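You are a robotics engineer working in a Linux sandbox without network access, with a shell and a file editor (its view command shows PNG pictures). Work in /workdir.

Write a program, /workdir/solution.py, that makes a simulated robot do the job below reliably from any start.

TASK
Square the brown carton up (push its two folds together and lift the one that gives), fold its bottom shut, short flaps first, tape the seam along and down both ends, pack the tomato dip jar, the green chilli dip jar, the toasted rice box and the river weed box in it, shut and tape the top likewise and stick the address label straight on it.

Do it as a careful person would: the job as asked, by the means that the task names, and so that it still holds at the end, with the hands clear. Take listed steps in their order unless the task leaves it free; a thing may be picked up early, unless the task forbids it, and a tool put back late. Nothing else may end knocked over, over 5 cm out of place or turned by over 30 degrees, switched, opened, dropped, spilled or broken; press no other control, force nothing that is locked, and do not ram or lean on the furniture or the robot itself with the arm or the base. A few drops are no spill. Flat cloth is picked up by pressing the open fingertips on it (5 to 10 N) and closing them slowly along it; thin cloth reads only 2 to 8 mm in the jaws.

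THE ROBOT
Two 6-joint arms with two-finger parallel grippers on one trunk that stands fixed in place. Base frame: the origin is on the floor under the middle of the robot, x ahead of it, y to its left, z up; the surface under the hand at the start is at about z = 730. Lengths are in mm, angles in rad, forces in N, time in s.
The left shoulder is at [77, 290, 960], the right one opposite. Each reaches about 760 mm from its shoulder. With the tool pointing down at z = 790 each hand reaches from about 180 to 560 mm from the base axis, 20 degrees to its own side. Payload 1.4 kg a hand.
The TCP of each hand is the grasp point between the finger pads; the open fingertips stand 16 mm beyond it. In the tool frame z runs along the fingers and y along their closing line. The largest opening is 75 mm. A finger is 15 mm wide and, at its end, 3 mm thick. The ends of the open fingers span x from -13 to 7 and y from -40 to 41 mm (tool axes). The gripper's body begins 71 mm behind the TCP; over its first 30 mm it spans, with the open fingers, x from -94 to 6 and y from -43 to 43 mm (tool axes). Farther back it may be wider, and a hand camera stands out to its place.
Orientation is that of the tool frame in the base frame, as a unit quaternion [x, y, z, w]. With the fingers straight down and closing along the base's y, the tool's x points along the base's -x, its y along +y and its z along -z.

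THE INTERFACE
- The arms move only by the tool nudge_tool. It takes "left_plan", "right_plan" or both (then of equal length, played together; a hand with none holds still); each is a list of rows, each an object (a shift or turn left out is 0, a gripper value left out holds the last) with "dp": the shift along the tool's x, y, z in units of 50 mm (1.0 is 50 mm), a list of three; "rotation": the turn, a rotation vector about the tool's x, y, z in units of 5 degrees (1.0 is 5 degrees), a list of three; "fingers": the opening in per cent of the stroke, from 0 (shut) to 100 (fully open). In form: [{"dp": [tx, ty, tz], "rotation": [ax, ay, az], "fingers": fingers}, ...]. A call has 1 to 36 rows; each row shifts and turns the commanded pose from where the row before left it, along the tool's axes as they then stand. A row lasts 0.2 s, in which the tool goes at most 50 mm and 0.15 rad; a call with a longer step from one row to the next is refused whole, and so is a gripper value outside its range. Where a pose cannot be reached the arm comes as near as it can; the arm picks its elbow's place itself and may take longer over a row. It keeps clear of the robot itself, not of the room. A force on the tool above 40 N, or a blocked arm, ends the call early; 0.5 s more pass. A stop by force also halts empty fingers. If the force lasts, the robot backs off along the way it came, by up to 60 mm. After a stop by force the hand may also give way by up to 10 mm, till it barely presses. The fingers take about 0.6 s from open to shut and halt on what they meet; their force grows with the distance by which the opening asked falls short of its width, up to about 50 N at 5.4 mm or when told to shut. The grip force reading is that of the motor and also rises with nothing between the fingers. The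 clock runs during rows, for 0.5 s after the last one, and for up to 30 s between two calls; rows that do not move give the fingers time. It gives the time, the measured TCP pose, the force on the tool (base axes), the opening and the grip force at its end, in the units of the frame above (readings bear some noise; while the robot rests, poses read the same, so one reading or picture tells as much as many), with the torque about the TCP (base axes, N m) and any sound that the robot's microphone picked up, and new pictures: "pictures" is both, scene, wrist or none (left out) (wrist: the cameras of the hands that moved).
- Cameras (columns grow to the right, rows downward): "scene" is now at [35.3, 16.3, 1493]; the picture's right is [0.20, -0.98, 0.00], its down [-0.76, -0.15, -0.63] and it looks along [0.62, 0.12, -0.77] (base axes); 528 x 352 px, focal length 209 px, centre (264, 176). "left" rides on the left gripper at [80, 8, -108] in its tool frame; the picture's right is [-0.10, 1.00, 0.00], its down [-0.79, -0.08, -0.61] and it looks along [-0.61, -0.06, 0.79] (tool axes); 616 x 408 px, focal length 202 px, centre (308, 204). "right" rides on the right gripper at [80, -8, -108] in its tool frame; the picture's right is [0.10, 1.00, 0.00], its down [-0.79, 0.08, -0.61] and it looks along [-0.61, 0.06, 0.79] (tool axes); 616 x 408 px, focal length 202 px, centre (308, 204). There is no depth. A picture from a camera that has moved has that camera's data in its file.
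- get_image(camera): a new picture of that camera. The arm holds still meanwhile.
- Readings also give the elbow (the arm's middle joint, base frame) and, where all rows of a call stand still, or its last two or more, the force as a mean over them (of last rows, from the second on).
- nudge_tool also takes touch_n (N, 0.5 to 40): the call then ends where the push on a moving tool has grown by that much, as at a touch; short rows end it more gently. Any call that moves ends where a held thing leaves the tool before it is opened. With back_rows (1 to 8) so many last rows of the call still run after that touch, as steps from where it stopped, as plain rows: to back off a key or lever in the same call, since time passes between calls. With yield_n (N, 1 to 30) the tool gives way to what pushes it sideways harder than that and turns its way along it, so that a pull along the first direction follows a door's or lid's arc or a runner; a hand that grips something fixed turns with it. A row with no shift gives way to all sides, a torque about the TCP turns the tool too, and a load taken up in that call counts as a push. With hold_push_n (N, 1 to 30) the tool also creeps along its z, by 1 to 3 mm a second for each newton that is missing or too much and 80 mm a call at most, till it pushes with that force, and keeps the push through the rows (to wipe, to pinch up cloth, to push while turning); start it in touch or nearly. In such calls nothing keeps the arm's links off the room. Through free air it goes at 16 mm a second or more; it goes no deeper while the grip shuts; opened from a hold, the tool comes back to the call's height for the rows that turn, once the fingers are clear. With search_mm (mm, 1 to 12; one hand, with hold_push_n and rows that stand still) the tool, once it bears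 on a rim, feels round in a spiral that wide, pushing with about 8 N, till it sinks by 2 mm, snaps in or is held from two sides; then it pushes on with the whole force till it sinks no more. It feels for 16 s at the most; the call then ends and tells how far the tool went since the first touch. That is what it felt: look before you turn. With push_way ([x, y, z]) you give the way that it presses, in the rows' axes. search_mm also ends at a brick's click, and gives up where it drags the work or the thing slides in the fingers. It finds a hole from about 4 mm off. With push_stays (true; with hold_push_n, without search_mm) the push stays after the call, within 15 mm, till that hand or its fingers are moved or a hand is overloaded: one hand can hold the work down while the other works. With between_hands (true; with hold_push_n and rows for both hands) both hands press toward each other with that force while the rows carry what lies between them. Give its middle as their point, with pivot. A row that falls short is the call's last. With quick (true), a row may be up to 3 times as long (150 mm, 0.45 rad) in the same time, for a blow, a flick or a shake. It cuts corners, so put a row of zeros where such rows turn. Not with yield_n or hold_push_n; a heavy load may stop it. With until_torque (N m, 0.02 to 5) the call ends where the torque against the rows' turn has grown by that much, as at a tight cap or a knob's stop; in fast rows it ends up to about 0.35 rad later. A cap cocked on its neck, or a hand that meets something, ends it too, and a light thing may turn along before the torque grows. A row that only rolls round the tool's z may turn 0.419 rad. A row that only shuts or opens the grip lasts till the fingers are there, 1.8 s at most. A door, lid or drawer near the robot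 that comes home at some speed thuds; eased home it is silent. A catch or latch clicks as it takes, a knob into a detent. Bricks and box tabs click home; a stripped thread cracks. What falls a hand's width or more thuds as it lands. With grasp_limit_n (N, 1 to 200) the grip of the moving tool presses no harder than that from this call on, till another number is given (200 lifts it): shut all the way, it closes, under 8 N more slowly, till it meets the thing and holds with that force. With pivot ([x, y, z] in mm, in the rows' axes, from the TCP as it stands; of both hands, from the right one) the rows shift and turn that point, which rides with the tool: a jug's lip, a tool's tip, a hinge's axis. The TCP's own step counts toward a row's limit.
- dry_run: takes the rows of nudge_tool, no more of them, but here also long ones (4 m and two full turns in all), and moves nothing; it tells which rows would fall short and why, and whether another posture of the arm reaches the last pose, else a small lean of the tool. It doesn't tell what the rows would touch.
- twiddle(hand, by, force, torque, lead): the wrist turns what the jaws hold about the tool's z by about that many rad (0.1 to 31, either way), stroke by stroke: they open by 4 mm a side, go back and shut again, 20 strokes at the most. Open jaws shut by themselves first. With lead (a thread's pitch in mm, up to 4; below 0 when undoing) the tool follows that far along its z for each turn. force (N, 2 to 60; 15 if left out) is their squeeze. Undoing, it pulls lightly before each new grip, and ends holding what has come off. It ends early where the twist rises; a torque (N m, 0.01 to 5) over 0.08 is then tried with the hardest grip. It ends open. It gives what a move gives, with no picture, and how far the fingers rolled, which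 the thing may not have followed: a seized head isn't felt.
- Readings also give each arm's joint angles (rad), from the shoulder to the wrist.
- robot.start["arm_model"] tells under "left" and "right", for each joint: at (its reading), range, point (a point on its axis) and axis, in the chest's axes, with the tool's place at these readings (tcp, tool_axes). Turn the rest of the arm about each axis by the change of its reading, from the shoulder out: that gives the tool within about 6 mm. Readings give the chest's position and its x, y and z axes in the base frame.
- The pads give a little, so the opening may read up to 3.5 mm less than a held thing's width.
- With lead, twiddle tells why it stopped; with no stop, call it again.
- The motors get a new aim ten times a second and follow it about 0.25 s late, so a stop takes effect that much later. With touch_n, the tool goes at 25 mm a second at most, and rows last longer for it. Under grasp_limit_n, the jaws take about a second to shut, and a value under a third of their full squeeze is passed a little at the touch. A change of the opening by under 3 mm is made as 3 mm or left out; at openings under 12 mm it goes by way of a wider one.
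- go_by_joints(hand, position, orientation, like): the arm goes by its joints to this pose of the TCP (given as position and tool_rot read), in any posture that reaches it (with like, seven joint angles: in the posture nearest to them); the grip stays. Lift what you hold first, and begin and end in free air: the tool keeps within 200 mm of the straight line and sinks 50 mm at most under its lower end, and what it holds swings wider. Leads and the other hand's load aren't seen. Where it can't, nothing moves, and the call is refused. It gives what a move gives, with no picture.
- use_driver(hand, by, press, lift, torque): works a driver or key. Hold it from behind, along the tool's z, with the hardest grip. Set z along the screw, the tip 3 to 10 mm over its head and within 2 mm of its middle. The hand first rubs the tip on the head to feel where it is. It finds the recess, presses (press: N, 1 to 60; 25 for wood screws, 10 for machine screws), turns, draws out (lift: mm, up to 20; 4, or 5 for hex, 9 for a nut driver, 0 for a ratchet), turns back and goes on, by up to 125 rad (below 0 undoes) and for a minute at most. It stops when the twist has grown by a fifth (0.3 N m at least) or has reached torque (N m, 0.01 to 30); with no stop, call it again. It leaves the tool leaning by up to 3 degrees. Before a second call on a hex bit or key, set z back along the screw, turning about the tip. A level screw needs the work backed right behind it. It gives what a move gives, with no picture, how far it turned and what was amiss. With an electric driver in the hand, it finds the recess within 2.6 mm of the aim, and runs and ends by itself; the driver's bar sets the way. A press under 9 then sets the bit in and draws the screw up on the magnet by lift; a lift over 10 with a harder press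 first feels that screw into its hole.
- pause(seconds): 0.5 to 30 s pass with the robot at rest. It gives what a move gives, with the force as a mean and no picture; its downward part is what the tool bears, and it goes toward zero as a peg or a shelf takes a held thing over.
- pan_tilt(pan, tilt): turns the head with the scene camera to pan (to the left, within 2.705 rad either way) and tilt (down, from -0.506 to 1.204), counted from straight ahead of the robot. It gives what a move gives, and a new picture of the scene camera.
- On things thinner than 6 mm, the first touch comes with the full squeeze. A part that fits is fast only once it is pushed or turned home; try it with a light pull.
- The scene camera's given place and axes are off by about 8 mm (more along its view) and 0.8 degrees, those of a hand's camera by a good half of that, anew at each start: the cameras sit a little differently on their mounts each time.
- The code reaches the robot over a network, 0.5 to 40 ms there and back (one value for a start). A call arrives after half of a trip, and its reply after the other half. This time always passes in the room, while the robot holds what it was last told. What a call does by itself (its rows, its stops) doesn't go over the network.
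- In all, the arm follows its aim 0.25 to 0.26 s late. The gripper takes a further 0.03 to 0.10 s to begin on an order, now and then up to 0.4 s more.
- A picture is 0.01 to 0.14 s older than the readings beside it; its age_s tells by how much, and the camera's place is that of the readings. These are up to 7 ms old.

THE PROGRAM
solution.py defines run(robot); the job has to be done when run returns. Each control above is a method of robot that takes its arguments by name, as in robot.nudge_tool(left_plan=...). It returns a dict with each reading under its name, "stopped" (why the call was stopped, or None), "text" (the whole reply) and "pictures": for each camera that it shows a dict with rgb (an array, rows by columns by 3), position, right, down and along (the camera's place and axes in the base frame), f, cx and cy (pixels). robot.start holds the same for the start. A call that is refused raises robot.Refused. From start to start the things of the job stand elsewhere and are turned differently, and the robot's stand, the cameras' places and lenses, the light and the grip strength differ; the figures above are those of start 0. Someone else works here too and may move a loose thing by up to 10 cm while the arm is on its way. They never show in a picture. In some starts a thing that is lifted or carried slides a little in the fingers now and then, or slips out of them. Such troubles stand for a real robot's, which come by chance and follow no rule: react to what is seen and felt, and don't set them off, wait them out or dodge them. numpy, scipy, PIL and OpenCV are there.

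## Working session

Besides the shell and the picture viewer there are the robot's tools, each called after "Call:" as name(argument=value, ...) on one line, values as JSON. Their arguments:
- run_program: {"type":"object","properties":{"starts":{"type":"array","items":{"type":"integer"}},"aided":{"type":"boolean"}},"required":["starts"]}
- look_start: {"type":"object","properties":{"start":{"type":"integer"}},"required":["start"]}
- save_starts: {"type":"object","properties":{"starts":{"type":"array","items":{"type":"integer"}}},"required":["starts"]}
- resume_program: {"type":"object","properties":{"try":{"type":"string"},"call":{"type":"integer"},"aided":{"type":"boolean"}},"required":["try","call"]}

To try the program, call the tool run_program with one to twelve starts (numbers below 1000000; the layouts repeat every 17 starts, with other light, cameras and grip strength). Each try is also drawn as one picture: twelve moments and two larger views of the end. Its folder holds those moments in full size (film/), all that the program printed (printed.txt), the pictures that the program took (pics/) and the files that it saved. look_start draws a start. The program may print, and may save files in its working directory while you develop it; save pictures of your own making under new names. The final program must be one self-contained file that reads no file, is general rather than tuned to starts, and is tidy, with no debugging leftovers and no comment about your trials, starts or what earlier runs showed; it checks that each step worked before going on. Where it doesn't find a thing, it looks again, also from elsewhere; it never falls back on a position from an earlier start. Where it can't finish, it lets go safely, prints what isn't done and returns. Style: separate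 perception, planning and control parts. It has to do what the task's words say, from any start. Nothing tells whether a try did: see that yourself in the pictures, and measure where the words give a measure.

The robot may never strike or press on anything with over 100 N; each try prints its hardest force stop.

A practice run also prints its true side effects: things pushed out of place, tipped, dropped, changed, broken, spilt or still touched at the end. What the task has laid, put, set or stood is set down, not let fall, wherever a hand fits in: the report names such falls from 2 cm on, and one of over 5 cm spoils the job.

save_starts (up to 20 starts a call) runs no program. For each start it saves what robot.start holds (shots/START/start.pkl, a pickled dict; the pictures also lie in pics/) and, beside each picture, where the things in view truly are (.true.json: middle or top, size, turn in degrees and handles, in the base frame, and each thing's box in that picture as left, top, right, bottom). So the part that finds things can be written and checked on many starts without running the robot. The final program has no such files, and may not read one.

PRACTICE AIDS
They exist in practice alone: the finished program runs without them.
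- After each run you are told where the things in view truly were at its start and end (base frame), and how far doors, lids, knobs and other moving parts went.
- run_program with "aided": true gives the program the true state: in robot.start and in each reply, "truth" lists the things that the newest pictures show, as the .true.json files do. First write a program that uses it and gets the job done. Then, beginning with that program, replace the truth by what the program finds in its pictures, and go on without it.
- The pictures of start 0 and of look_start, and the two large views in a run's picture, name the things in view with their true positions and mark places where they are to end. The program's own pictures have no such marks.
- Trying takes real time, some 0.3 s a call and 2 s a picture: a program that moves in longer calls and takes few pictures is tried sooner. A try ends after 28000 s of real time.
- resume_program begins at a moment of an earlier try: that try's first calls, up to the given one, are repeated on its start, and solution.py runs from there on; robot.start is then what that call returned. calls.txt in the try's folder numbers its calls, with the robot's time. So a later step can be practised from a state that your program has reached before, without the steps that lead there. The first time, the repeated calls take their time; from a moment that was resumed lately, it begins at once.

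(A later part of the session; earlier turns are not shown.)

```bash
cd /workdir && cat src/37_taping.py; sed -n 250,342p src/60_job.py
```

```text
class Stroke:
    """The way of the gun's roller over a shut end: up the right wall, along the seam and down the left wall.

    A step is: along the seam, height over it, the gun's tilt, the way of pressing (90 is down), and the force.
    The roller goes round the corners unloaded, since the soft arm would let it snap over them.
    At the end the gun tilts till its blade cuts the tape."""
    FIRST, FORCE, WEIGHT = 5.5, 7.0, 7.5

    def __init__(self, end, hold, tilt):
        self.end, self.hold, first, force, weight = end, hold, self.FIRST, self.FORCE, self.WEIGHT
        self.waiting = ((-150, -45, -8, 0, 0),)
        self.first = ((-143, -60, -8, 0, 0), (-120.5, -60, -8, 0, 0), (-120.5, -60, -8, 0, first), (-120.5, -36, -8, 0, first),
                      (-120.5, -13, -8, 0, first), (-120.5, -13, -8, 0, 0), (-123, 24, -8, 0, 0), (-92, 24, -8, 90, 0),
                      (-92, 13, -8, 90, 0), (-92, 13, -8, 90, weight), (-60, 13, -4, 90, weight), (-20, 13, 0, 90, weight))
        self.middle = ((20, 13, 18, 90, weight), (58, 13, 37, 90, weight), (80, 13, 48, 90, weight), (96, 13, 56, 90, weight),
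                       (96, 14, 57, 90, 0), (124, 16, (57 + tilt) / 2, 90, 0), (124, -14, tilt, 180, 0))
        low = np.maximum(tilt - 8, 57)
        self.last = ((120.5, -14, tilt, 180, 0), (120.5, -14, tilt, 180, force), (120.5, -38, (tilt + low) / 2, 180, force),
                     (120.5, -62, low, 180, force), (120.5, -62, 45, 180, 4), (125, -62, 33, 180, 4), (125, -62, 33, 180, 0))
        self.leaving = ((160, -50, 35, 180, 0),)

    def poses(self, carton, steps):
        """The tool's poses at some steps."""
        seam, turns = carton.seam(self.end), [ry(step[2]) @ axes(Y, -Z) for step in steps]
        return [seam * Pose(vec(step[0], 0, step[1]) - R @ Gun.ROLLER, R) * self.hold.pose for step, R in zip(steps, turns)]


class TapingPlanner(ClosingPlanner):
    """Plans the work with the tape gun, which the right hand holds from behind."""
    HOLDING, LIGHT = 9.5, 2.0

    @staticmethod
    def gun_grips(along, yaw, pitch):
        return Pose(np.stack(np.broadcast_arrays(along, -16.0, 27.0), -1), down(yaw, pitch))

    def gun_demand(self, poses):
        """The right hand takes up or lays down the gun."""
        space = self.space(self.right, 55, touch=[World.TOP], skip=["tape gun"], other=None)
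        space.held = None
        return Demand(space, [poses.backed(70), poses, poses.moved(30 * Z)], 10, 0.15)

    def taping_place(self, end, place):
        """The work place, or a place to the left of it if the gun has no room at the carton's right wall."""
        carton, stroke = self.world["carton"], Stroke(end, Hold(self.right, Pose(), 0, 0), 0)
        fixed = self.world.solids("table", "carton", "tape gun", *[good.name for good in GOODS])
        shifts = np.column_stack(grid((-20, -10, 0), range(0, 91, 10), (0,)))
        gap = np.min([self.world["tape gun"].gap(fixed, pose.moved(shifts)) for pose in
                      stroke.poses(carton.at(carton.standing(place, end)), stroke.first[:2])], 0)
        return place.moved(shifts[np.argmin(norm(shifts) + 10 * np.maximum(0, 10 - gap))])

    def stroke(self, end):
        """The stroke that is within reach with a hold near the gun's weight, and its handle low under the left arm."""
        along, pitch, tilt = grid((-62, -76, -90), range(-8, -33, -6), (58, 66, 74, 82))
        strokes = Stroke(end, Hold(self.right, self.gun_grips(along, 180, pitch), 55, 70), tilt)
        poses = strokes.poses(self.world["carton"], strokes.waiting + strokes.first[::6] + strokes.middle[::2] + strokes.last[::3] + strokes.leaving)
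        demand = Demand(self.space(self.right, 22, skip=["tape gun"], other=None), poses, 20, 0.25)
        row = choose("lead the tape gun", [demand], -along / 200 - pitch / 400 - tilt / 100)
        return Stroke(end, Hold(self.right, strokes.hold.pose[row], 55, 70), tilt[row])

    def takes_gun(self, hold):
        return bool(ranked([self.gun_demand(Pose.stack([self.world["tape gun"].pose * hold.pose]))], 0))

    def gun_holds(self, pose):
        """The holds on the gun at a pose, each with its score. Those from ahead, near its weight, are the better ones."""
        along, yaw, pitch = grid((-48, -60), (0, 180), (0, 15, 30, 45))
        grips, cost = self.gun_grips(along - yaw / 12, yaw, pitch), np.abs(pitch - 25) / 200 - along / 200 + yaw / 90
        return [(Hold(self.right, grips[row], 55, 70), score)
                for row, score in ranked([self.gun_demand(pose * grips)], cost, len(cost))]

    def gun_turn(self, goals, costs=0, demands=()):
        """A hold on the gun, and the one of some poses to which it is carried."""
        return best_of([(score + merit, hold, goals[i]) for hold, merit in self.gun_holds(self.world["tape gun"].pose)
                        for i, score in ranked([self.gun_demand(goals * hold.pose), *demands], costs)], "turn the tape gun")

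    def gun_haul(self, home):
        """Open fingertips on the gun's roll, to slide it between a home where its handle is out of reach and a pose where it is not."""
        gun, solids = self.world["tape gun"], self.world.solids("table", "tape gun")
        dx, dy, yaw, pitch = grid(range(-200, 201, 25), range(-200, 201, 25), range(0, 360, 30), (0, 15, 30, 42))
        shifts, touch = np.column_stack([dx, dy, 0 * dx]), Touch(Gun.ROLL + 28 * Z, down(yaw, pitch), vec(6.5, 0, 16))
        goals = home.moved(shifts)
        gap = np.min([gun.gap(solids, home.moved(part * shifts)) for part in (0.5, 1)], 0)
        inset = self.world.table.inset(goals[:, None](vec(Gun.ROLL, Gun.ROLLER))).min(1)
        demands = [Demand(self.space(self.right, 60, skip=[gun.name], other=None),
                          [touch.pose(home, 30 * Z), touch.pose(home), touch.pose(goals)], 12, 0.15),
                   self.gun_demand(goals * self.gun_grips(-48, 180 * (home.R[0, 0] < 0), 0))]
        cost = norm(shifts) / 600 + np.abs(shifts @ home.R[:, 1]) / 300 + pitch / 200 + np.maximum(0, 30 - gap) / 50
        row = choose("reach the tape gun", demands, np.where((gap > 5) & (inset > 30), cost, np.inf))
        return Touch(touch.point, touch.R[row], touch.tip), goals[row]

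    def gun_turn_for(self, hold):
        """How to turn the gun so that it can be taken with another hold."""
        gun = self.world["tape gun"]
        dx, dy, yaw = grid(range(-210, 241, 30), range(-210, 91, 30), range(20, 91, 10))
        goals = Pose(gun.pose(Gun.BALANCE) + np.column_stack([dx, dy, 0 * dx]), rz(yaw)) * Pose(-Gun.BALANCE)
        gap = gun.gap([*self.world.solids("table", gun.name), self.work_room(self.place_of(self.world["carton"]))[0]], goals)
        inset = self.world.table.inset(goals[:, None](vec(Gun.ROLL, Gun.ROLLER, (-30, -3, 0)))).min(1)
        cost = np.hypot(dx, dy) / 600 + yaw / 400 + np.maximum(0, 40 - gap) / 100 + np.maximum(0, 50 - inset) / 100
        return self.gun_turn(goals, np.where((gap > 8) & (inset > 15), cost, np.inf), [self.gun_demand(goals * hold.pose)])

    def toppling(self, gun):
        """A hand, its touch high on the gun that stands on its roll, and the shifts by which it lays that flat."""
        way, options = -gun.pose.R[:, 2], []
        point = gun.pose.local(gun.pose(Gun.ROLL) - 27 * way + 38 * Z)
        shifts = [-30 * way, 0 * way, 25 * way + 12 * Z, 62 * way + 14 * Z]
        for arm in (self.left, self.right):
            R = aims(arm, gun.pose(point), range(0, 81, 10))
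            touch = Touch(point, R, foremost(R, way))
            poses = [touch.pose(gun.pose, shift) for shift in shifts]
            demands = [Demand(self.space(arm, 0, touch=[gun], other=None), poses[:2], 15),
                       Demand(self.space(arm, 0, skip=[gun.name], other=None), poses[2:])]
            options += [(score, arm, Touch(point, R[row], touch.tip[row]), shifts)
                        for row, score in ranked(demands, slipperiness(R, way))]
        return best_of(options, "lay the tape gun flat")

    def beside_gun(self, what, touch, opening, cost, stroke, steps, presses):
        """The best of some touches of the left hand on a shut end, while the gun is at some steps.

        The robot keeps its arms apart by their commands, which lead the pressing hands by far."""
        carton, left, right = self.world["carton"].sealed(stroke.end), self.left, self.right
        seam, poses = carton.seam(stroke.end), stroke.poses(carton, steps)
        demands = [Demand(self.space(left, opening, touch=[carton], other=joined(right.balls(poses, 22))),
                          [touch.pose(seam, 25 * Z), touch.pose(seam)], 15, 0.2)]
        for press, least in presses:
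            other = body_balls(right.model, right.model.inverse(right.model.leading(
                Pose.stack(poses), press, stroke.hold.pose.local(Gun.ROLLER)))[0], 22)
            leading = left.model.leading(touch.pose(seam), self.holding(press, least), touch.tip)
            demands.append(Demand(Space(left.model, 0, [], other=joined(other)), [leading], 55, 0.05))
        strain = left.model.strain(left.model.lead(demands[0].q[:, 1], self.holding(press), touch.tip))[:, 0]
        row = choose(what, demands, cost + strain / 4 + 3 * np.maximum(0, strain - 1) + slipperiness(touch.R, -Z))
        return Touch(touch.point[row], touch.R[row], touch.tip[row])

    def shutting(self, stroke):
        """The left hand's fingertips astride the seam, where they hold both long flaps down."""
        seam = self.world["carton"].seam(stroke.end)
        along, lean = grid((55, 70, 85), range(20, 41, 4))
        R = seam.R @ axes(np.column_stack([-sin(lean), 0 * lean, -cos(lean)]), X)
        touch = Touch(np.column_stack([along, 0 * along, 0 * along]), R, np.tile((6.5, 0, 16), (len(R), 1)))
        presses = ((0 * X, self.HOLDING), (-Stroke.WEIGHT * Z, self.HOLDING))
        return self.beside_gun("hold the flaps shut", touch, 60, along / 500 - lean / 100, stroke, stroke.first[-1:], presses)

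    def steadying(self, stroke):
        """A left fingertip on the shut end, which holds the carton against the roller on its left wall."""
        seam = self.world["carton"].seam(stroke.end)
        turns = aims(self.left, seam.p, range(10, 71, 10), range(-60, 61, 15))
        turns = turns[slipperiness(turns, -Z) < 1.5]
        along, aside, row = grid((-25, 0, 25, 50), (-10, -30, -50), range(len(turns)))
        R = turns[row.astype(int)]
        touch = Touch(np.column_stack([along, aside, 0 * along]), R, foremost(R, -Z))
        presses = ((0 * X, self.LIGHT), (-Stroke.FORCE * seam.R[:, 0], self.LIGHT))
        return self.beside_gun("steady the carton", touch, 0, -aside / 200, stroke, stroke.last[:5], presses)

    @staticmethod
    def veering(seam, touch):
        """The roller's push on the left wall for each newton of it. It veers toward the steadying fingertip,
        lest the carton turn about that."""
        along, aside, _ = touch.point
        return seam.R @ vec(-1, np.clip(0.7 * aside / (Carton.HALF[0] - along), -0.45, 0.45), 0)

    def holding(self, press, least=HOLDING):
        """The left hand's force on the carton while the roller presses on it. The table bears the rest."""
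        sideways = press * (1, 1, 0)
        return -np.interp(norm(sideways), (0, Stroke.FIRST), (least, self.HOLDING)) * Z - 0.72 * sideways
                if self.plan.upend(self.carton, end, self.place):
                    self.upend(end)
                else:
                    self.slide_carton(0 * X, self.plan.upending_place(end, self.place))
        raise Trouble(f"the carton does not stand with its {end} up")

    def upend(self, end):
        """Take the lying carton by its upper long flap and stand it with that end up."""
        def entry(carton, wall, hold, bend):
            return Pose((carton.flap(wall, end) * hold.pose).p, (carton.flap(wall, end, bend) * hold.pose).R)

        def plan(carton):
            chosen = self.plan.upend(carton, end, self.place)
            if not chosen:
                raise Trouble("no way was found to stand the carton up")
            wall, hold, bend, _ = chosen
            return chosen, lambda carton: {hold.arm: Go(entry(carton, wall, hold, bend).backed(hold.way_in), hold.opening)}

        carton, (wall, hold, bend, goal) = self.approach("carton", plan, spread=Carton.LOOSE)
        arm = hold.arm
        self.move(arm, entry(carton, wall, hold, bend), speed=80)
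        self.move(arm, Go((carton.flap(wall, end, bend) * hold.pose).moved(8 * Z), 30), speed=60)
        self.grip_card(hold)
        self.move(arm, [carton.at(Planner.upending(carton, end, goal, part)).flap(wall, end, bend * max(0, 1 - 3 * part))
                        * hold.pose for part in np.linspace(0.1, 0.9, 9)], speed=120)
        self.stand(carton.at(goal).folded({(wall, end): 0}), wall, end, hold)

    def tip_over(self):
        """Lay the upturned carton on its far wall."""
        self.lead_pinched(Planner.PINCH_AT, self.plan.tipping, hanging=(2, 3, 4))

    def slide_carton(self, at, goal):
        self.lead_pinched(at, lambda carton: carton.pose.towards(goal, np.linspace(0, 1, 3)))

    def lead_pinched(self, at, way, hanging=()):
        """Lead the carton between a fingertip of each hand through the poses that a way gives for it."""
        def legs(frame, gap=0, force=0, lift=0):
            ways = {arm: -np.sign(touch.point[0]) * frame.R[:, 0] for arm, touch in touches.items()}
            return {arm: Go(touch.pose(frame, -gap * ways[arm]), 0, force * ways[arm] + lift * Z, touch.tip)
                    for arm, touch in touches.items()}

        def plan(carton):
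            touches.update(self.plan.pinch(at, way(carton)))
            return None, lambda carton: legs(carton.pose, 30)

        touches, force = {}, Planner.PINCH
        carton, _ = self.approach("carton", plan, spread=Carton.LOOSE)
        frames = way(carton)
        self.move_all(legs(carton.pose), speed=50)
        self.bear(legs(carton.pose, 0, force))
        for i in range(1, len(frames.p)):
            self.move_all(legs(frames[i], 0, force, Carton.WEIGHT / 2 * (i in hanging)), speed=40, rest=3 * (i in hanging))
        self.bear(legs(frames[-1]))
        self.move_all(legs(frames[-1], 35), speed=80)
        self.locate(self.world.put(carton.at(frames[-1].moved(3 * Z * bool(hanging)))), spread=Carton.LOOSE)

    def stand(self, carton, wall, end, hold):
        """Lower the carton, held by a flap, to where it is to stand, and let it go."""
        self.world.put(carton)
        self.move(hold.arm, carton.flap(wall, end) * hold.pose, speed=50)
        self.move(hold.arm, hold.arm.goal.moved(max(0, -hold.arm.lag[2] - 2) * Z), speed=80)
        self.rig.settle(hold.arm, within=3.5, tries=2)
        self.release(Hold(hold.arm, hold.pose, 30, 60))
        self.locate(carton, hold.arm, spread=Carton.LOOSE)

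    def bring_to_place(self, end, place, slack):
        """Take the standing carton to a place, unless it is there but for some slack (mm and rad)."""
        goal = self.carton.standing(place, end)
        for leniency in (1, 1.2, 1.5, 2):
            if np.all(np.less(self.carton.pose.gap(goal), leniency * vec(*slack))):
                return
            self.clear_work_place(place)
            if self.world.packed or min(self.carton.flaps[wall, end] for wall in Carton.long_walls(end)) > 20:
                self.slide_carton(20 * Carton.ENDS[end] * Y, goal)
            else:
                self.carry_by_flap(end, goal)
        raise Trouble("the carton could not be brought to the work place")

    def keep_in_place(self, end, place=None, turn=0.2):
        """Bring the carton back if it has strayed far, or at all after trouble."""
        self.bring_to_place(end, place or self.place, (14, min(turn, 0.1)) if self.attempt else (28, turn))

    def carry_by_flap(self, end, goal):
        def plan(carton):
            wall, hold = chosen = self.plan.shift(end, goal)
            return chosen, lambda carton: {hold.arm: Go(hold.hover(carton.flap(wall, end)), hold.opening)}

        carton, (wall, hold) = self.approach("carton", plan, spread=Carton.LOOSE)
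        self.move(hold.arm, carton.flap(wall, end) * hold.pose, speed=80)
        self.grip_card(hold)
        self.move(hold.arm, [(carton.at(carton.pose.towards(goal, part)).flap(wall, end) * hold.pose).moved(22 * Z)
                             for part in np.linspace(0, 1, 4)], speed=100)
        self.stand(carton.at(goal), wall, end, hold)
```

```bash
cd /workdir && for f in runs/12[2-6]_start*/log.txt; do awk -v f=$f '/plan stroke/{s=$0; sub(/.*Hold\(right /,"",s); sub(/z\[.*> 55\)/,"",s)} /find.*carton \[/{c=$0; sub(/.*find [^c]*carton /,"",c); sub(/ Y\[.*/,"",c)} /plan steadying/{t=$0; sub(/.*Touch/,"",t); printf "\n%s | %s | %s | %s", substr(f,6,12), s, c, t} /would meet the other arm/{printf " MEET"} /roller left/{printf " LEFT"}' $f; done | sed 's/  */ /g' | cut -c1-170 | awk '{print}' | sort -t'|' -k2,2 | head -90
```

```text
122_start38/ | <[-62. -16. 27.] x[85. -0. 53.] 66.0) | [ 500. -145. 780.] yaw -50 | ([ 50. -50. 0.] z[-12. -88. -45.] x[-99. 13. 1.])
122_start34/ | <[-62. -16. 27.] x[90. -0. 44.] 58.0) | [ 489. -131. 779.] yaw -51 | ([ 50. -50. 0.] z[-12. -88. -45.] x[-99. 13. 1.]) MEET
122_start39/ | <[-62. -16. 27.] x[90. -0. 44.] 58.0) | [ 495. -124. 778.] yaw -47 | ([ 50. -50. 0.] z[-11. -88. -45.] x[-99. 11. 1.])
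122_start41/ | <[-62. -16. 27.] x[90. -0. 44.] 58.0) | [ 488. -134. 779.] yaw -50 | ([ 50. -50. 0.] z[-12. -88. -45.] x[-99. 13. 1.])
122_start43/ | <[-62. -16. 27.] x[90. -0. 44.] 58.0) | [ 487. -137. 780.] yaw -50 | ([ 50. -50. 0.] z[-13. -88. -45.] x[-99. 14. 1.])
123_start37/ | <[-62. -16. 27.] x[90. -0. 44.] 58.0) | [ 488. -141. 780.] yaw -51 | ([ 50. -50. 0.] z[-13. -88. -45.] x[-99. 14. 1.])
123_start44/ | <[-62. -16. 27.] x[90. -0. 44.] 58.0) | [ 491. -138. 779.] yaw -51 | ([ 50. -50. 0.] z[-12. -88. -45.] x[-99. 13. 1.])
123_start48/ | <[-62. -16. 27.] x[90. -0. 44.] 58.0) | [ 489. -136. 779.] yaw -51 | ([ 50. -50. 0.] z[ -7. -93. -35.] x[-98. 13. -13.])
123_start49/ | <[-62. -16. 27.] x[90. -0. 44.] 58.0) | [ 491. -145. 780.] yaw -50 | ([ 50. -50. 0.] z[-13. -88. -45.] x[-99. 14. 1.])
123_start50/ | <[-62. -16. 27.] x[90. -0. 44.] 58.0) | [ 484. -140. 779.] yaw -50 | ([ 50. -50. 0.] z[-13. -88. -45.] x[-99. 14. 1.])
125_start76/ | <[-62. -16. 27.] x[90. -0. 44.] 58.0) | [ 485. -142. 779.] yaw -50 | ([ 50. -50. 0.] z[-13. -88. -45.] x[-99. 15. 1.])
126_start82/ | <[-62. -16. 27.] x[90. -0. 44.] 58.0) | [ 487. -133. 779.] yaw -48 | ([ 50. -50. 0.] z[-12. -88. -45.] x[-99. 13. 1.])
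126_start85/ | <[-62. -16. 27.] x[90. -0. 44.] 58.0) | [ 491. -137. 778.] yaw -51 | ([ 50. -50. 0.] z[-12. -88. -45.] x[-99. 13. 1.])
126_start86/ | <[-62. -16. 27.] x[90. -0. 44.] 58.0) | [ 493. -136. 779.] yaw -49 | ([ 50. -50. 0.] z[-12. -88. -45.] x[-99. 13. 1.])
126_start88/ | <[-62. -16. 27.] x[90. -0. 44.] 58.0) | [ 494. -140. 779.] yaw -50 | ([ 50. -50. 0.] z[ -7. -93. -35.] x[-98. 13. -13.])
126_start89/ | <[-62. -16. 27.] x[90. -0. 44.] 58.0) | [ 492. -134. 780.] yaw -51 | ([ 50. -50. 0.] z[-12. -88. -45.] x[-99. 13. 1.])
122_start35/ | <[-62. -16. 27.] x[90. -0. 44.] 66.0) | [ 493. -143. 779.] yaw -50 | ([ 50. -50. 0.] z[-13. -88. -45.] x[-99. 14. 1.])
123_start40/ | <[-62. -16. 27.] x[90. -0. 44.] 66.0) | [ 501. -137. 780.] yaw -52 | ([ 50. -50. 0.] z[ 16. -52. -84.] x[-65. -69. 31.]) MEET
123_start46/ | <[-62. -16. 27.] x[90. -0. 44.] 66.0) | [ 500. -133. 778.] yaw -48 | ([ 50. -50. 0.] z[-11. -88. -45.] x[-99. 12. 1.])
123_start47/ | <[-62. -16. 27.] x[90. -0. 44.] 66.0) | [ 494. -136. 781.] yaw -50 | ([ 50. -50. 0.] z[-12. -88. -45.] x[-99. 13. 1.])
125_start74/ | <[-62. -16. 27.] x[90. -0. 44.] 66.0) | [ 494. -140. 779.] yaw -51 | ([ 50. -50. 0.] z[-12. -88. -45.] x[-99. 13. 1.])
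126_start81/ | <[-62. -16. 27.] x[90. -0. 44.] 66.0) | [ 497. -142. 779.] yaw -51 | ([ 50. -50. 0.] z[-12. -88. -45.] x[-99. 13. 1.])
126_start91/ | <[-62. -16. 27.] x[90. -0. 44.] 66.0) | [ 494. -136. 780.] yaw -51 | ([ 50. -50. 0.] z[-12. -88. -45.] x[-99. 13. 1.])
122_start41/ | <[-62. -16. 27.] x[94. -0. 34.] 66.0) | [ 485. -131. 852.] yaw -47 | ([ 50. -50. 0.] z[-12. -88. -45.] x[-99. 13. 1.])
125_start79/ | <[-62. -16. 27.] x[94. -0. 34.] 66.0) | [ 483. -131. 853.] yaw -48 | ([ 50. -50. 0.] z[-12. -88. -45.] x[-99. 13. 1.])
126_start87/ | <[-62. -16. 27.] x[94. -0. 34.] 66.0) | [ 464. -100. 853.] yaw -49 | ([ 50. -50. 0.] z[-11. -88. -45.] x[-99. 12. 1.])
126_start92/ | <[-62. -16. 27.] x[94. -0. 34.] 66.0) | [ 484. -129. 778.] yaw -51 | ([ 50. -30. 0.] z[-18. -82. -54.] x[-94. 30. -14.]) MEET
122_start34/ | <[-62. -16. 27.] x[94. -0. 34.] 74.0) | [ 487. -129. 854.] yaw -50 | ([ 50. -50. 0.] z[-12. -88. -45.] x[-99. 13. 1.])
122_start49/ | <[-62. -16. 27.] x[94. -0. 34.] 74.0) | [ 484. -132. 856.] yaw -49 | ([ 50. -50. 0.] z[-12. -88. -45.] x[-99. 13. 1.])
122_start49/ | <[-62. -16. 27.] x[94. -0. 34.] 74.0) | [ 485. -136. 854.] yaw -49 | ([ 50. -50. 0.] z[-13. -88. -45.] x[-99. 14. 1.])
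122_start49/ | <[-62. -16. 27.] x[94. -0. 34.] 74.0) | [ 486. -135. 855.] yaw -49 | ([ 50. -50. 0.] z[-12. -88. -45.] x[-99. 13. 1.])
123_start49/ | <[-62. -16. 27.] x[94. -0. 34.] 74.0) | [ 484. -132. 855.] yaw -49 | ([ 50. -50. 0.] z[-12. -88. -45.] x[-99. 13. 1.])
125_start68/ | <[-62. -16. 27.] x[94. -0. 34.] 74.0) | [ 484. -130. 853.] yaw -48 | ([ 50. -50. 0.] z[-12. -88. -45.] x[-99. 13. 1.])
125_start69/ | <[-62. -16. 27.] x[94. -0. 34.] 74.0) | [ 486. -132. 854.] yaw -49 | ([ 50. -50. 0.] z[-12. -88. -45.] x[-99. 13. 1.])
125_start73/ | <[-62. -16. 27.] x[94. -0. 34.] 74.0) | [ 490. -132. 853.] yaw -50 | ([ 50. -50. 0.] z[-12. -88. -45.] x[-99. 13. 1.])
125_start74/ | <[-62. -16. 27.] x[94. -0. 34.] 74.0) | [ 486. -129. 854.] yaw -50 | ([ 50. -50. 0.] z[-12. -88. -45.] x[-99. 13. 1.])
125_start76/ | <[-62. -16. 27.] x[94. -0. 34.] 74.0) | [ 484. -129. 853.] yaw -49 | ([ 50. -50. 0.] z[-12. -88. -45.] x[-99. 13. 1.])
126_start85/ | <[-62. -16. 27.] x[94. -0. 34.] 74.0) | [ 485. -130. 854.] yaw -49 | ([ 50. -50. 0.] z[-12. -88. -45.] x[-99. 13. 1.])
126_start89/ | <[-62. -16. 27.] x[94. -0. 34.] 74.0) | [ 488. -133. 854.] yaw -49 | ([ 50. -50. 0.] z[-12. -88. -45.] x[-99. 13. 1.])
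123_start44/ | <[-62. -16. 27.] x[94. -0. 34.] 82.0) | [ 484. -138. 853.] yaw -52 | ([ 50. -50. 0.] z[-13. -88. -45.] x[-99. 14. 1.])
123_start44/ | <[-62. -16. 27.] x[94. -0. 34.] 82.0) | [ 485. -142. 853.] yaw -52 | ([ 50. -50. 0.] z[-13. -88. -45.] x[-99. 15. 1.])
125_start72/ | <[-62. -16. 27.] x[94. -0. 34.] 82.0) | [ 491. -132. 854.] yaw -50 | ([ 50. -50. 0.] z[-12. -88. -45.] x[-99. 13. 1.])
125_start80/ | <[-62. -16. 27.] x[94. -0. 34.] 82.0) | [ 487. -128. 853.] yaw -51 | ([ 50. -50. 0.] z[-12. -88. -45.] x[-99. 13. 1.])
126_start82/ | <[-62. -16. 27.] x[94. -0. 34.] 82.0) | [ 489. -135. 854.] yaw -51 | ([ 50. -50. 0.] z[-12. -88. -45.] x[-99. 13. 1.])
126_start85/ | <[-62. -16. 27.] x[94. -0. 34.] 82.0) | [ 486. -131. 854.] yaw -52 | ([ 50. -50. 0.] z[-12. -88. -45.] x[-99. 13. 1.]) MEET MEET LEFT
126_start85/ | <[-62. -16. 27.] x[94. -0. 34.] 82.0) | [ 487. -129. 853.] yaw -52 | ([ 50. -50. 0.] z[-12. -88. -45.] x[-99. 13. 1.]) MEET MEET LEFT
126_start85/ | <[-62. -16. 27.] x[94. -0. 34.] 82.0) | [ 487. -130. 853.] yaw -52 | ([ 50. -50. 0.] z[-12. -88. -45.] x[-99. 13. 1.]) MEET MEET LEFT MEET
125_start53/ | <[-62. -16. 27.] x[97. -0. 24.] 58.0) | [467. -51. 779.] yaw -52 | ([ 50. -50. 0.] z[ 26. -22. -94.] x[-76. -64. -6.])
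126_start87/ | <[-62. -16. 27.] x[97. -0. 24.] 58.0) | [466. -46. 779.] yaw -51 | ([ 50. -50. 0.] z[ 26. -22. -94.] x[-76. -65. -6.])
122_start43/ | <[-62. -16. 27.] x[97. -0. 24.] 74.0) | [ 482. -131. 854.] yaw -53 | ([ 50. -50. 0.] z[-13. -88. -45.] x[-99. 14. 1.]) MEET
123_start36/ | <[-62. -16. 27.] x[97. -0. 24.] 74.0) | [ 488. -128. 853.] yaw -51 | ([ 50. -50. 0.] z[-12. -88. -45.] x[-99. 13. 1.])
123_start37/ | <[-62. -16. 27.] x[97. -0. 24.] 74.0) | [ 486. -132. 854.] yaw -50 | ([ 50. -50. 0.] z[-12. -88. -45.] x[-99. 13. 1.])
123_start48/ | <[-62. -16. 27.] x[97. -0. 24.] 74.0) | [ 480. -130. 854.] yaw -52 | ([ 50. -50. 0.] z[-13. -88. -45.] x[-99. 14. 1.])
123_start50/ | <[-62. -16. 27.] x[97. -0. 24.] 74.0) | [ 483. -132. 853.] yaw -51 | ([ 50. -50. 0.] z[-13. -88. -45.] x[-99. 14. 1.])
125_start53/ | <[-62. -16. 27.] x[97. -0. 24.] 74.0) | [ 467. -102. 854.] yaw -51 | ([ 50. -50. 0.] z[-11. -88. -45.] x[-99. 12. 1.])
125_start75/ | <[-62. -16. 27.] x[97. -0. 24.] 74.0) | [ 483. -129. 854.] yaw -51 | ([ 50. -50. 0.] z[-12. -88. -45.] x[-99. 13. 1.])
126_start86/ | <[-62. -16. 27.] x[97. -0. 24.] 74.0) | [ 483. -136. 854.] yaw -52 | ([ 50. -50. 0.] z[-13. -88. -45.] x[-99. 14. 1.])
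126_start88/ | <[-62. -16. 27.] x[97. -0. 24.] 74.0) | [ 485. -126. 853.] yaw -50 | ([ 50. -50. 0.] z[-12. -88. -45.] x[-99. 13. 1.])
122_start34/ | <[-62. -16. 27.] x[97. -0. 24.] 82.0) | [ 480. -134. 853.] yaw -57 | ([ 50. -50. 0.] z[ -8. -93. -35.] x[-98. 13. -13.]) MEET MEET LEFT
122_start35/ | <[-62. -16. 27.] x[97. -0. 24.] 82.0) | [ 484. -137. 855.] yaw -53 | ([ 50. -50. 0.] z[-13. -88. -45.] x[-99. 14. 1.])
122_start38/ | <[-62. -16. 27.] x[97. -0. 24.] 82.0) | [ 493. -136. 854.] yaw -52 | ([ 50. -50. 0.] z[-12. -88. -45.] x[-99. 13. 1.])
122_start39/ | <[-62. -16. 27.] x[97. -0. 24.] 82.0) | [ 482. -153. 854.] yaw -57 | ([ 50. -50. 0.] z[-10. -93. -35.] x[-98. 15. -13.]) MEET MEET MEET
122_start42/ | <[-62. -16. 27.] x[97. -0. 24.] 82.0) | [ 479. -140. 854.] yaw -53 | ([ 50. -50. 0.] z[-14. -88. -45.] x[-99. 15. 1.])
122_start47/ | <[-62. -16. 27.] x[97. -0. 24.] 82.0) | [ 499. -141. 855.] yaw -51 | ([ 50. -50. 0.] z[-12. -88. -45.] x[-99. 13. 1.])
122_start49/ | <[-62. -16. 27.] x[97. -0. 24.] 82.0) | [ 486. -151. 855.] yaw -57 | ([ 50. -50. 0.] z[ -9. -93. -35.] x[-98. 15. -13.]) MEET MEET LEFT
123_start40/ | <[-62. -16. 27.] x[97. -0. 24.] 82.0) | [ 485. -126. 855.] yaw -52 | ([ 50. -50. 0.] z[-12. -88. -45.] x[-99. 13. 1.])
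123_start46/ | <[-62. -16. 27.] x[97. -0. 24.] 82.0) | [ 497. -140. 853.] yaw -53 | ([ 50. -50. 0.] z[ -7. -93. -35.] x[-98. 12. -13.])
123_start47/ | <[-62. -16. 27.] x[97. -0. 24.] 82.0) | [ 493. -134. 855.] yaw -51 | ([ 50. -50. 0.] z[-12. -88. -45.] x[-99. 13. 1.]) LEFT
125_start71/ | <[-62. -16. 27.] x[97. -0. 24.] 82.0) | [ 480. -137. 854.] yaw -53 | ([ 50. -50. 0.] z[-13. -88. -45.] x[-99. 14. 1.])
126_start81/ | <[-62. -16. 27.] x[97. -0. 24.] 82.0) | [ 488. -135. 854.] yaw -52 | ([ 50. -50. 0.] z[-12. -88. -45.] x[-99. 13. 1.])
126_start90/ | <[-62. -16. 27.] x[97. -0. 24.] 82.0) | [ 501. -141. 853.] yaw -53 | ([ 50. -50. 0.] z[ -7. -93. -35.] x[-98. 12. -13.])
126_start91/ | <[-62. -16. 27.] x[97. -0. 24.] 82.0) | [ 490. -124. 854.] yaw -52 | ([ 50. -50. 0.] z[ -6. -93. -35.] x[-99. 11. -13.])
126_start92/ | <[-62. -16. 27.] x[97. -0. 24.] 82.0) | [ 487. -133. 852.] yaw -53 | ([ 50. -50. 0.] z[ -7. -93. -35.] x[-98. 12. -13.])
```

```bash
cd /workdir && cat lib.py | head -70; sed -n 1,237p src/30_planning.py | grep -nE 'def |class ' ; sed -n '/^class Space/,/^class Demand/p' src/30_planning.py | head -120
```

```text
import glob,pickle,sys,time,json,warnings
warnings.filterwarnings('ignore')
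exec(''.join(open(f).read() for f in sorted(glob.glob('/workdir/src/*.py')))+open('/workdir/devh.py').read())
def views(run):
    out=[]
    f=open(glob.glob(f'/workdir/runs/{run}*/views.pkl')[0],'rb'); ds=[]
    while f.peek(1):
        d=pickle.load(f); ds+=d if isinstance(d,list) else [d]
    for d in ds:
        v=object.__new__(View); v.screens=[]; vars(v).update(unplain(d)); v.cache={}; out.append(v)
    return out
def job(run,mark):
    """a Job in the state of a run's mark, without a robot"""
    global RESUME
    RESUME=(glob.glob(f'/workdir/runs/{run}*')[0].split('/')[-1],mark)
    class R: start=None
    return DevJob(R())
def rect(v,F,xr,yr,z=0,sc=3,g=20):
    """picture of view v on plane z of frame F; x right, y up"""
    xs=np.arange(xr[0],xr[1],1/sc); ys=np.arange(yr[1],yr[0],-1/sc)
    P=np.stack([*np.meshgrid(xs,ys),np.full((len(ys),len(xs)),z)],-1)
    uv=(v.project(F(P))[0]-.5).astype(np.float32)
    im=cv2.remap(np.ascontiguousarray(v.rgb[...,::-1]),uv[...,0],uv[...,1],cv2.INTER_CUBIC)
    if not g: return im
    ov=im.copy()
    for x in range(int(np.ceil(xr[0]/g))*g,int(xr[1]),g):
        u=int((x-xr[0])*sc); cv2.line(ov,(u,0),(u,im.shape[0]),(0,255,255),1); cv2.putText(im,str(x),(u+1,10),0,.35,(255,0,0))
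    for y in range(int(np.ceil(yr[0]/g))*g,int(yr[1]),g):
        u=int((yr[1]-y)*sc); cv2.line(ov,(0,u),(im.shape[1],u),(0,255,255),1); cv2.putText(im,str(y),(0,u-1),0,.35,(255,0,0))
    return cv2.addWeighted(ov,.25,im,.75,0)
def draw(f,i=0,sc=2,pad=15):
    s=f.sightings[i]; im=cv2.resize(s.view.rgb[...,::-1],None,fx=sc,fy=sc,interpolation=cv2.INTER_CUBIC)
    for p,g,fo,t in zip(s.pixels,s.good,s.found,s.pixels+s.shifts[:,None]*s.normals):
        cv2.circle(im,tuple(((p*sc-.5)*4).astype(int).tolist()),4,(0,255,255) if g else (0,0,255) if fo else (255,0,0),-1,cv2.LINE_AA,2)
    if not len(s.pixels): return im
    lo=np.maximum(s.pixels.min(0)-pad,0)*sc; hi=(s.pixels.max(0)+pad)*sc
    return im[int(lo[1]):int(hi[1]),int(lo[0]):int(hi[0])]
def sheet(ims,cols,w,h,out='/workdir/pics/a.png'):
    o=[]
    for im in ims:
        k=min(w/im.shape[1],h/im.shape[0]); im=cv2.resize(np.ascontiguousarray(im),None,fx=k,fy=k,interpolation=cv2.INTER_AREA if k<1 else cv2.INTER_CUBIC)[:h,:w]; c=np.zeros((h,w,3),np.uint8); c[:im.shape[0],:im.shape[1]]=im; o.append(c)
    o+=[o[0]*0]*(-len(o)%cols); cv2.imwrite(out,np.vstack([np.hstack(o[i:i+cols]) for i in range(0,len(o),cols)]))
def world(s):
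    w=World(); vars(w).update(unplain(pickle.load(open('/workdir/worlds.pkl','rb'))[s])); return w
def planner(s):
    st=pickle.load(open(f'/workdir/shots/{s}/start.pkl','rb')); L,R=Arm('left',st),Arm('right',st); ARMS.update(left=L,right=R)
    for a in (L,R): a.q_goal=a.model.inverse(Planner.PARKS[a.name])[0]
    return LabellingPlanner(world(s),L,R)
def topmap(w,extra=(),title='',k=.3,pts=()):
    def px(p): return np.stack([(380-p[...,1])*k,(860-p[...,0])*k],-1).astype(np.int32)
    im=np.full((int(760*k),int(1060*k),3),255,np.uint8)
    def poly(P,col,t=1): cv2.polylines(im,[cv2.convexHull(px(P))],True,col,t,cv2.LINE_AA)
    cv2.fillConvexPoly(im,cv2.convexHull(px(w.table.pose(np.c_[Solid.CORNERS[:,:2]*w.table.half,np.zeros(8)]))),(215,240,215))
    f,sp=w.table.leaflet; cv2.line(im,*[tuple(px(f((0,y,0))).tolist()) for y in(-sp/2,sp/2)],(0,0,0),2)
    for so in extra: poly(so.vertices(),(230,170,170))
    for n,t in w.things.items():
        if n in('table','surroundings'): continue
        col=(0,0,255) if 'tomato' in n else (0,160,0) if 'chilli' in n else (0,190,220) if 'rice' in n else (160,160,0) if 'weed' in n else (30,90,160) if n=='carton' else (100,100,100)
        for so in t.solids(): poly(so.vertices(),col,2 if t.name in [g.name for g in GOODS] else 1)
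    for p in pts: cv2.circle(im,tuple(px(p).tolist()),1,(255,0,255),-1)
    for y in(300,-300): cv2.circle(im,tuple(px(vec(110,y)).tolist()),4,(0,0,0),-1)
    cv2.putText(im,str(title),(5,18),0,.6,(0,0,0),2); cv2.rectangle(im,(0,0),(im.shape[1]-1,im.shape[0]-1),(0,0,0)); return im
def fk(s,mark='fail'):
    """planner in the state of a fake run's mark"""
    P=planner(s); vars(P.world).update(unplain(pickle.load(open(f'/tmp/fk/snaps{s}.pkl','rb'))[mark]['world'])); return P
7:def hand_balls(opening):
23:def body_balls(model, q, opening, held=None):
36:def joined(balls):
42:def distance_to(solids, centres, radii):
53:def distance_between(first, second):
60:class Space:
67:    def __init__(self, model, opening, solids, near=(), other=None, held=None, free_balls=TIP_BALLS):
71:    def balls(self, q):
74:    def clearance(self, q):
84:    def passable(self, a, b, floor):
95:    def route(self, start, goal):
104:    def floor(self, margin, growth, start, goal):
106:        def needed(q):
114:    def first_free(self, ways):
125:    def route_with(self, margin, growth, start, goal):
137:    def escapes(self, q, floor):
144:    def grow_trees(self, start, goal, floor):
149:        def extend(tree, target, step):
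159:        def branch(tree):
175:    def shortened(self, way, floor):
183:class Demand:
186:    def __init__(self, space, poses, room=15.0, play=0.25):
192:    def roominess(self, rows):
195:    def merits(self):
203:def ranked(demands, cost, count=1):
221:def best_of(options, what):
228:def feasible(plan, *details):
236:def choose(what, demands, cost):
class Space:
    """The room as one arm finds it.

    The whole arm keeps off the solids, and off the balls of the other arm. The first
    few balls of the fingers, and what the hand holds, may touch what is near."""
    BODY = [Solid(Pose((-20, 0, 868)), (390, 1000, 56)), Solid(Pose((0, 0, 1200)), (80, 80, 620), True)]

    def __init__(self, model, opening, solids, near=(), other=None, held=None, free_balls=TIP_BALLS):
        self.model, self.opening, self.other, self.held = model, opening, other, held
        self.solids, self.near, self.free_balls = [*self.BODY, *solids], list(near), free_balls

    def balls(self, q):
        return body_balls(self.model, q, self.opening, self.held)

    def clearance(self, q):
        centres, radii = self.balls(q)
        least = distance_to(self.solids, centres, radii)
        if self.near:
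            rest = np.r_[self.free_balls:len(hand_balls(0)), -len(ARM_RADII):0]
            least = np.minimum(least, distance_to(self.near, centres[..., rest, :], radii[rest]))
        if self.other is not None:
            least = np.minimum(least, distance_between((centres, radii), self.other) - 10)
        return least

    def passable(self, a, b, floor):
        """Whether the straight way between two postures keeps a floor of clearance. Tight parts are tried more finely."""
        count = 2 + int(np.abs((b - a) * vec(500, 500, 400, 260, 200, 110)).sum() / 22)
        q = np.linspace(a, b, count)
        clearance = self.clearance(q)
        if (clearance < floor(q)).any():
            return False
        tight = np.minimum(clearance[:-1], clearance[1:]) < 14
        q = np.linspace(q[:-1][tight], q[1:][tight], 5)[1:-1].reshape(-1, 6)
        return not tight.any() or (self.clearance(q) >= floor(q)).all()

    def route(self, start, goal):
        """Joint waypoints from start to goal through free air, with room to spare if there is any."""
        for margin, growth in ((22.0, 0.3), (18.0, 0.1)):
            try:
                return self.route_with(margin, growth, start, goal)
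            except Trouble:
                pass
        return self.route_with(6.0, 0.1, start, goal)

    def floor(self, margin, growth, start, goal):
        """The clearance that postures on a route need: it grows with the distance from the ends, up to a margin."""
        def needed(q):
            length, angle = places.gap(self.model.forward(q[..., None, :]))
            return np.minimum(margin, (slack + growth * (length + 100 * angle)).min(-1))

        ends = np.array([start, goal])
        places, slack = self.model.forward(ends), np.minimum(self.clearance(ends), margin) - 1.5
        return needed

    def first_free(self, ways):
        """The waypoints of the first of some rows of postures, all between the same ends, that leads through free air."""
        for batch in np.split(ways, range(0, len(ways), 60))[1:]:
            floor = self.floor(18.0, 0.2, batch[0, 0], batch[0, -1])
            for steps in ([7], [3, 11], slice(None)):
                batch = batch[(self.clearance(batch[:, steps]) >= floor(batch[:, steps])).all(1)] if len(batch) else batch
            for way in batch:
                if all(self.passable(a, b, floor) for a, b in zip(way, way[1:])):
                    return [*way[1:-1][np.abs(np.diff(way[:-1], axis=0)).max(1) > 0.005], way[-1]]
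        return None

    def route_with(self, margin, growth, start, goal):
        floor = self.floor(margin, growth, start, goal)
        if self.passable(start, goal, floor):
            return [goal]
        outs, ins = self.escapes(start, floor), self.escapes(goal, floor)
        ways = sorted(([start, a, b, goal] for a in outs for b in ins), key=lambda way: norm(np.diff(way, axis=0)).sum())
        for way in ways:
            if self.passable(way[1], way[2], floor):
                return self.shortened(way, floor)
        way = self.grow_trees(*[max(side, key=lambda q: self.clearance(q)) for side in (outs, ins)], floor)
        return self.shortened([start, *way, goal], floor)

    def escapes(self, q, floor):
        """A posture itself, and those that are freely reached from it by backing and rising."""
        pose = self.model.forward(q)
        back, up = vec((0, 60, 40, 0, 60, 0, 0, 30), (70, 0, 70, 140, 140, 220, 35, 0))
        joints, margin = self.model.inverse(pose.backed(back[:, None]).moved(up[:, None] * Z))
        return [q] + [other for other in joints[margin > 0.03] if self.passable(q, other, floor)]

    def grow_trees(self, start, goal, floor):
        trees, random = [([start], [None]), ([goal], [None])], np.random.default_rng(0)
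        low = np.maximum(np.minimum(start, goal) - 0.9, self.model.chain.low + 0.1)
        high = np.minimum(np.maximum(start, goal) + 0.9, self.model.chain.high - 0.1)

        def extend(tree, target, step):
            nodes, parents = tree
            i = int(np.argmin(norm(np.array(nodes) - target)))
            q = nodes[i] + (target - nodes[i]) * min(1, step / (norm(target - nodes[i]) + 1e-9))
            if not self.passable(nodes[i], q, floor):
                return False
            nodes.append(q)
            parents.append(i)
            return True

        def branch(tree):
            i, way = len(tree[0]) - 1, []
            while i is not None:
                way.append(tree[0][i])
                i = tree[1][i]
            return way

        for n in range(600):
            one, other = trees[n % 2], trees[1 - n % 2]
            target = random.uniform(low, high)
            if n % 4 < 2:
                target = np.clip(random.normal(one[0][random.integers(len(one[0]))], 0.25), low, high)
            if extend(one, target, 0.4) and extend(other, one[0][-1], 9):
                return branch(trees[0])[::-1] + branch(trees[1])[1:]
        raise Trouble("no free way for the arm was found")

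    def shortened(self, way, floor):
        short, i = [], 0
        while i < len(way) - 1:
            i = next(j for j in range(len(way) - 1, i, -1) if j == i + 1 or self.passable(way[i], way[j], floor))
            short.append(way[i])
```

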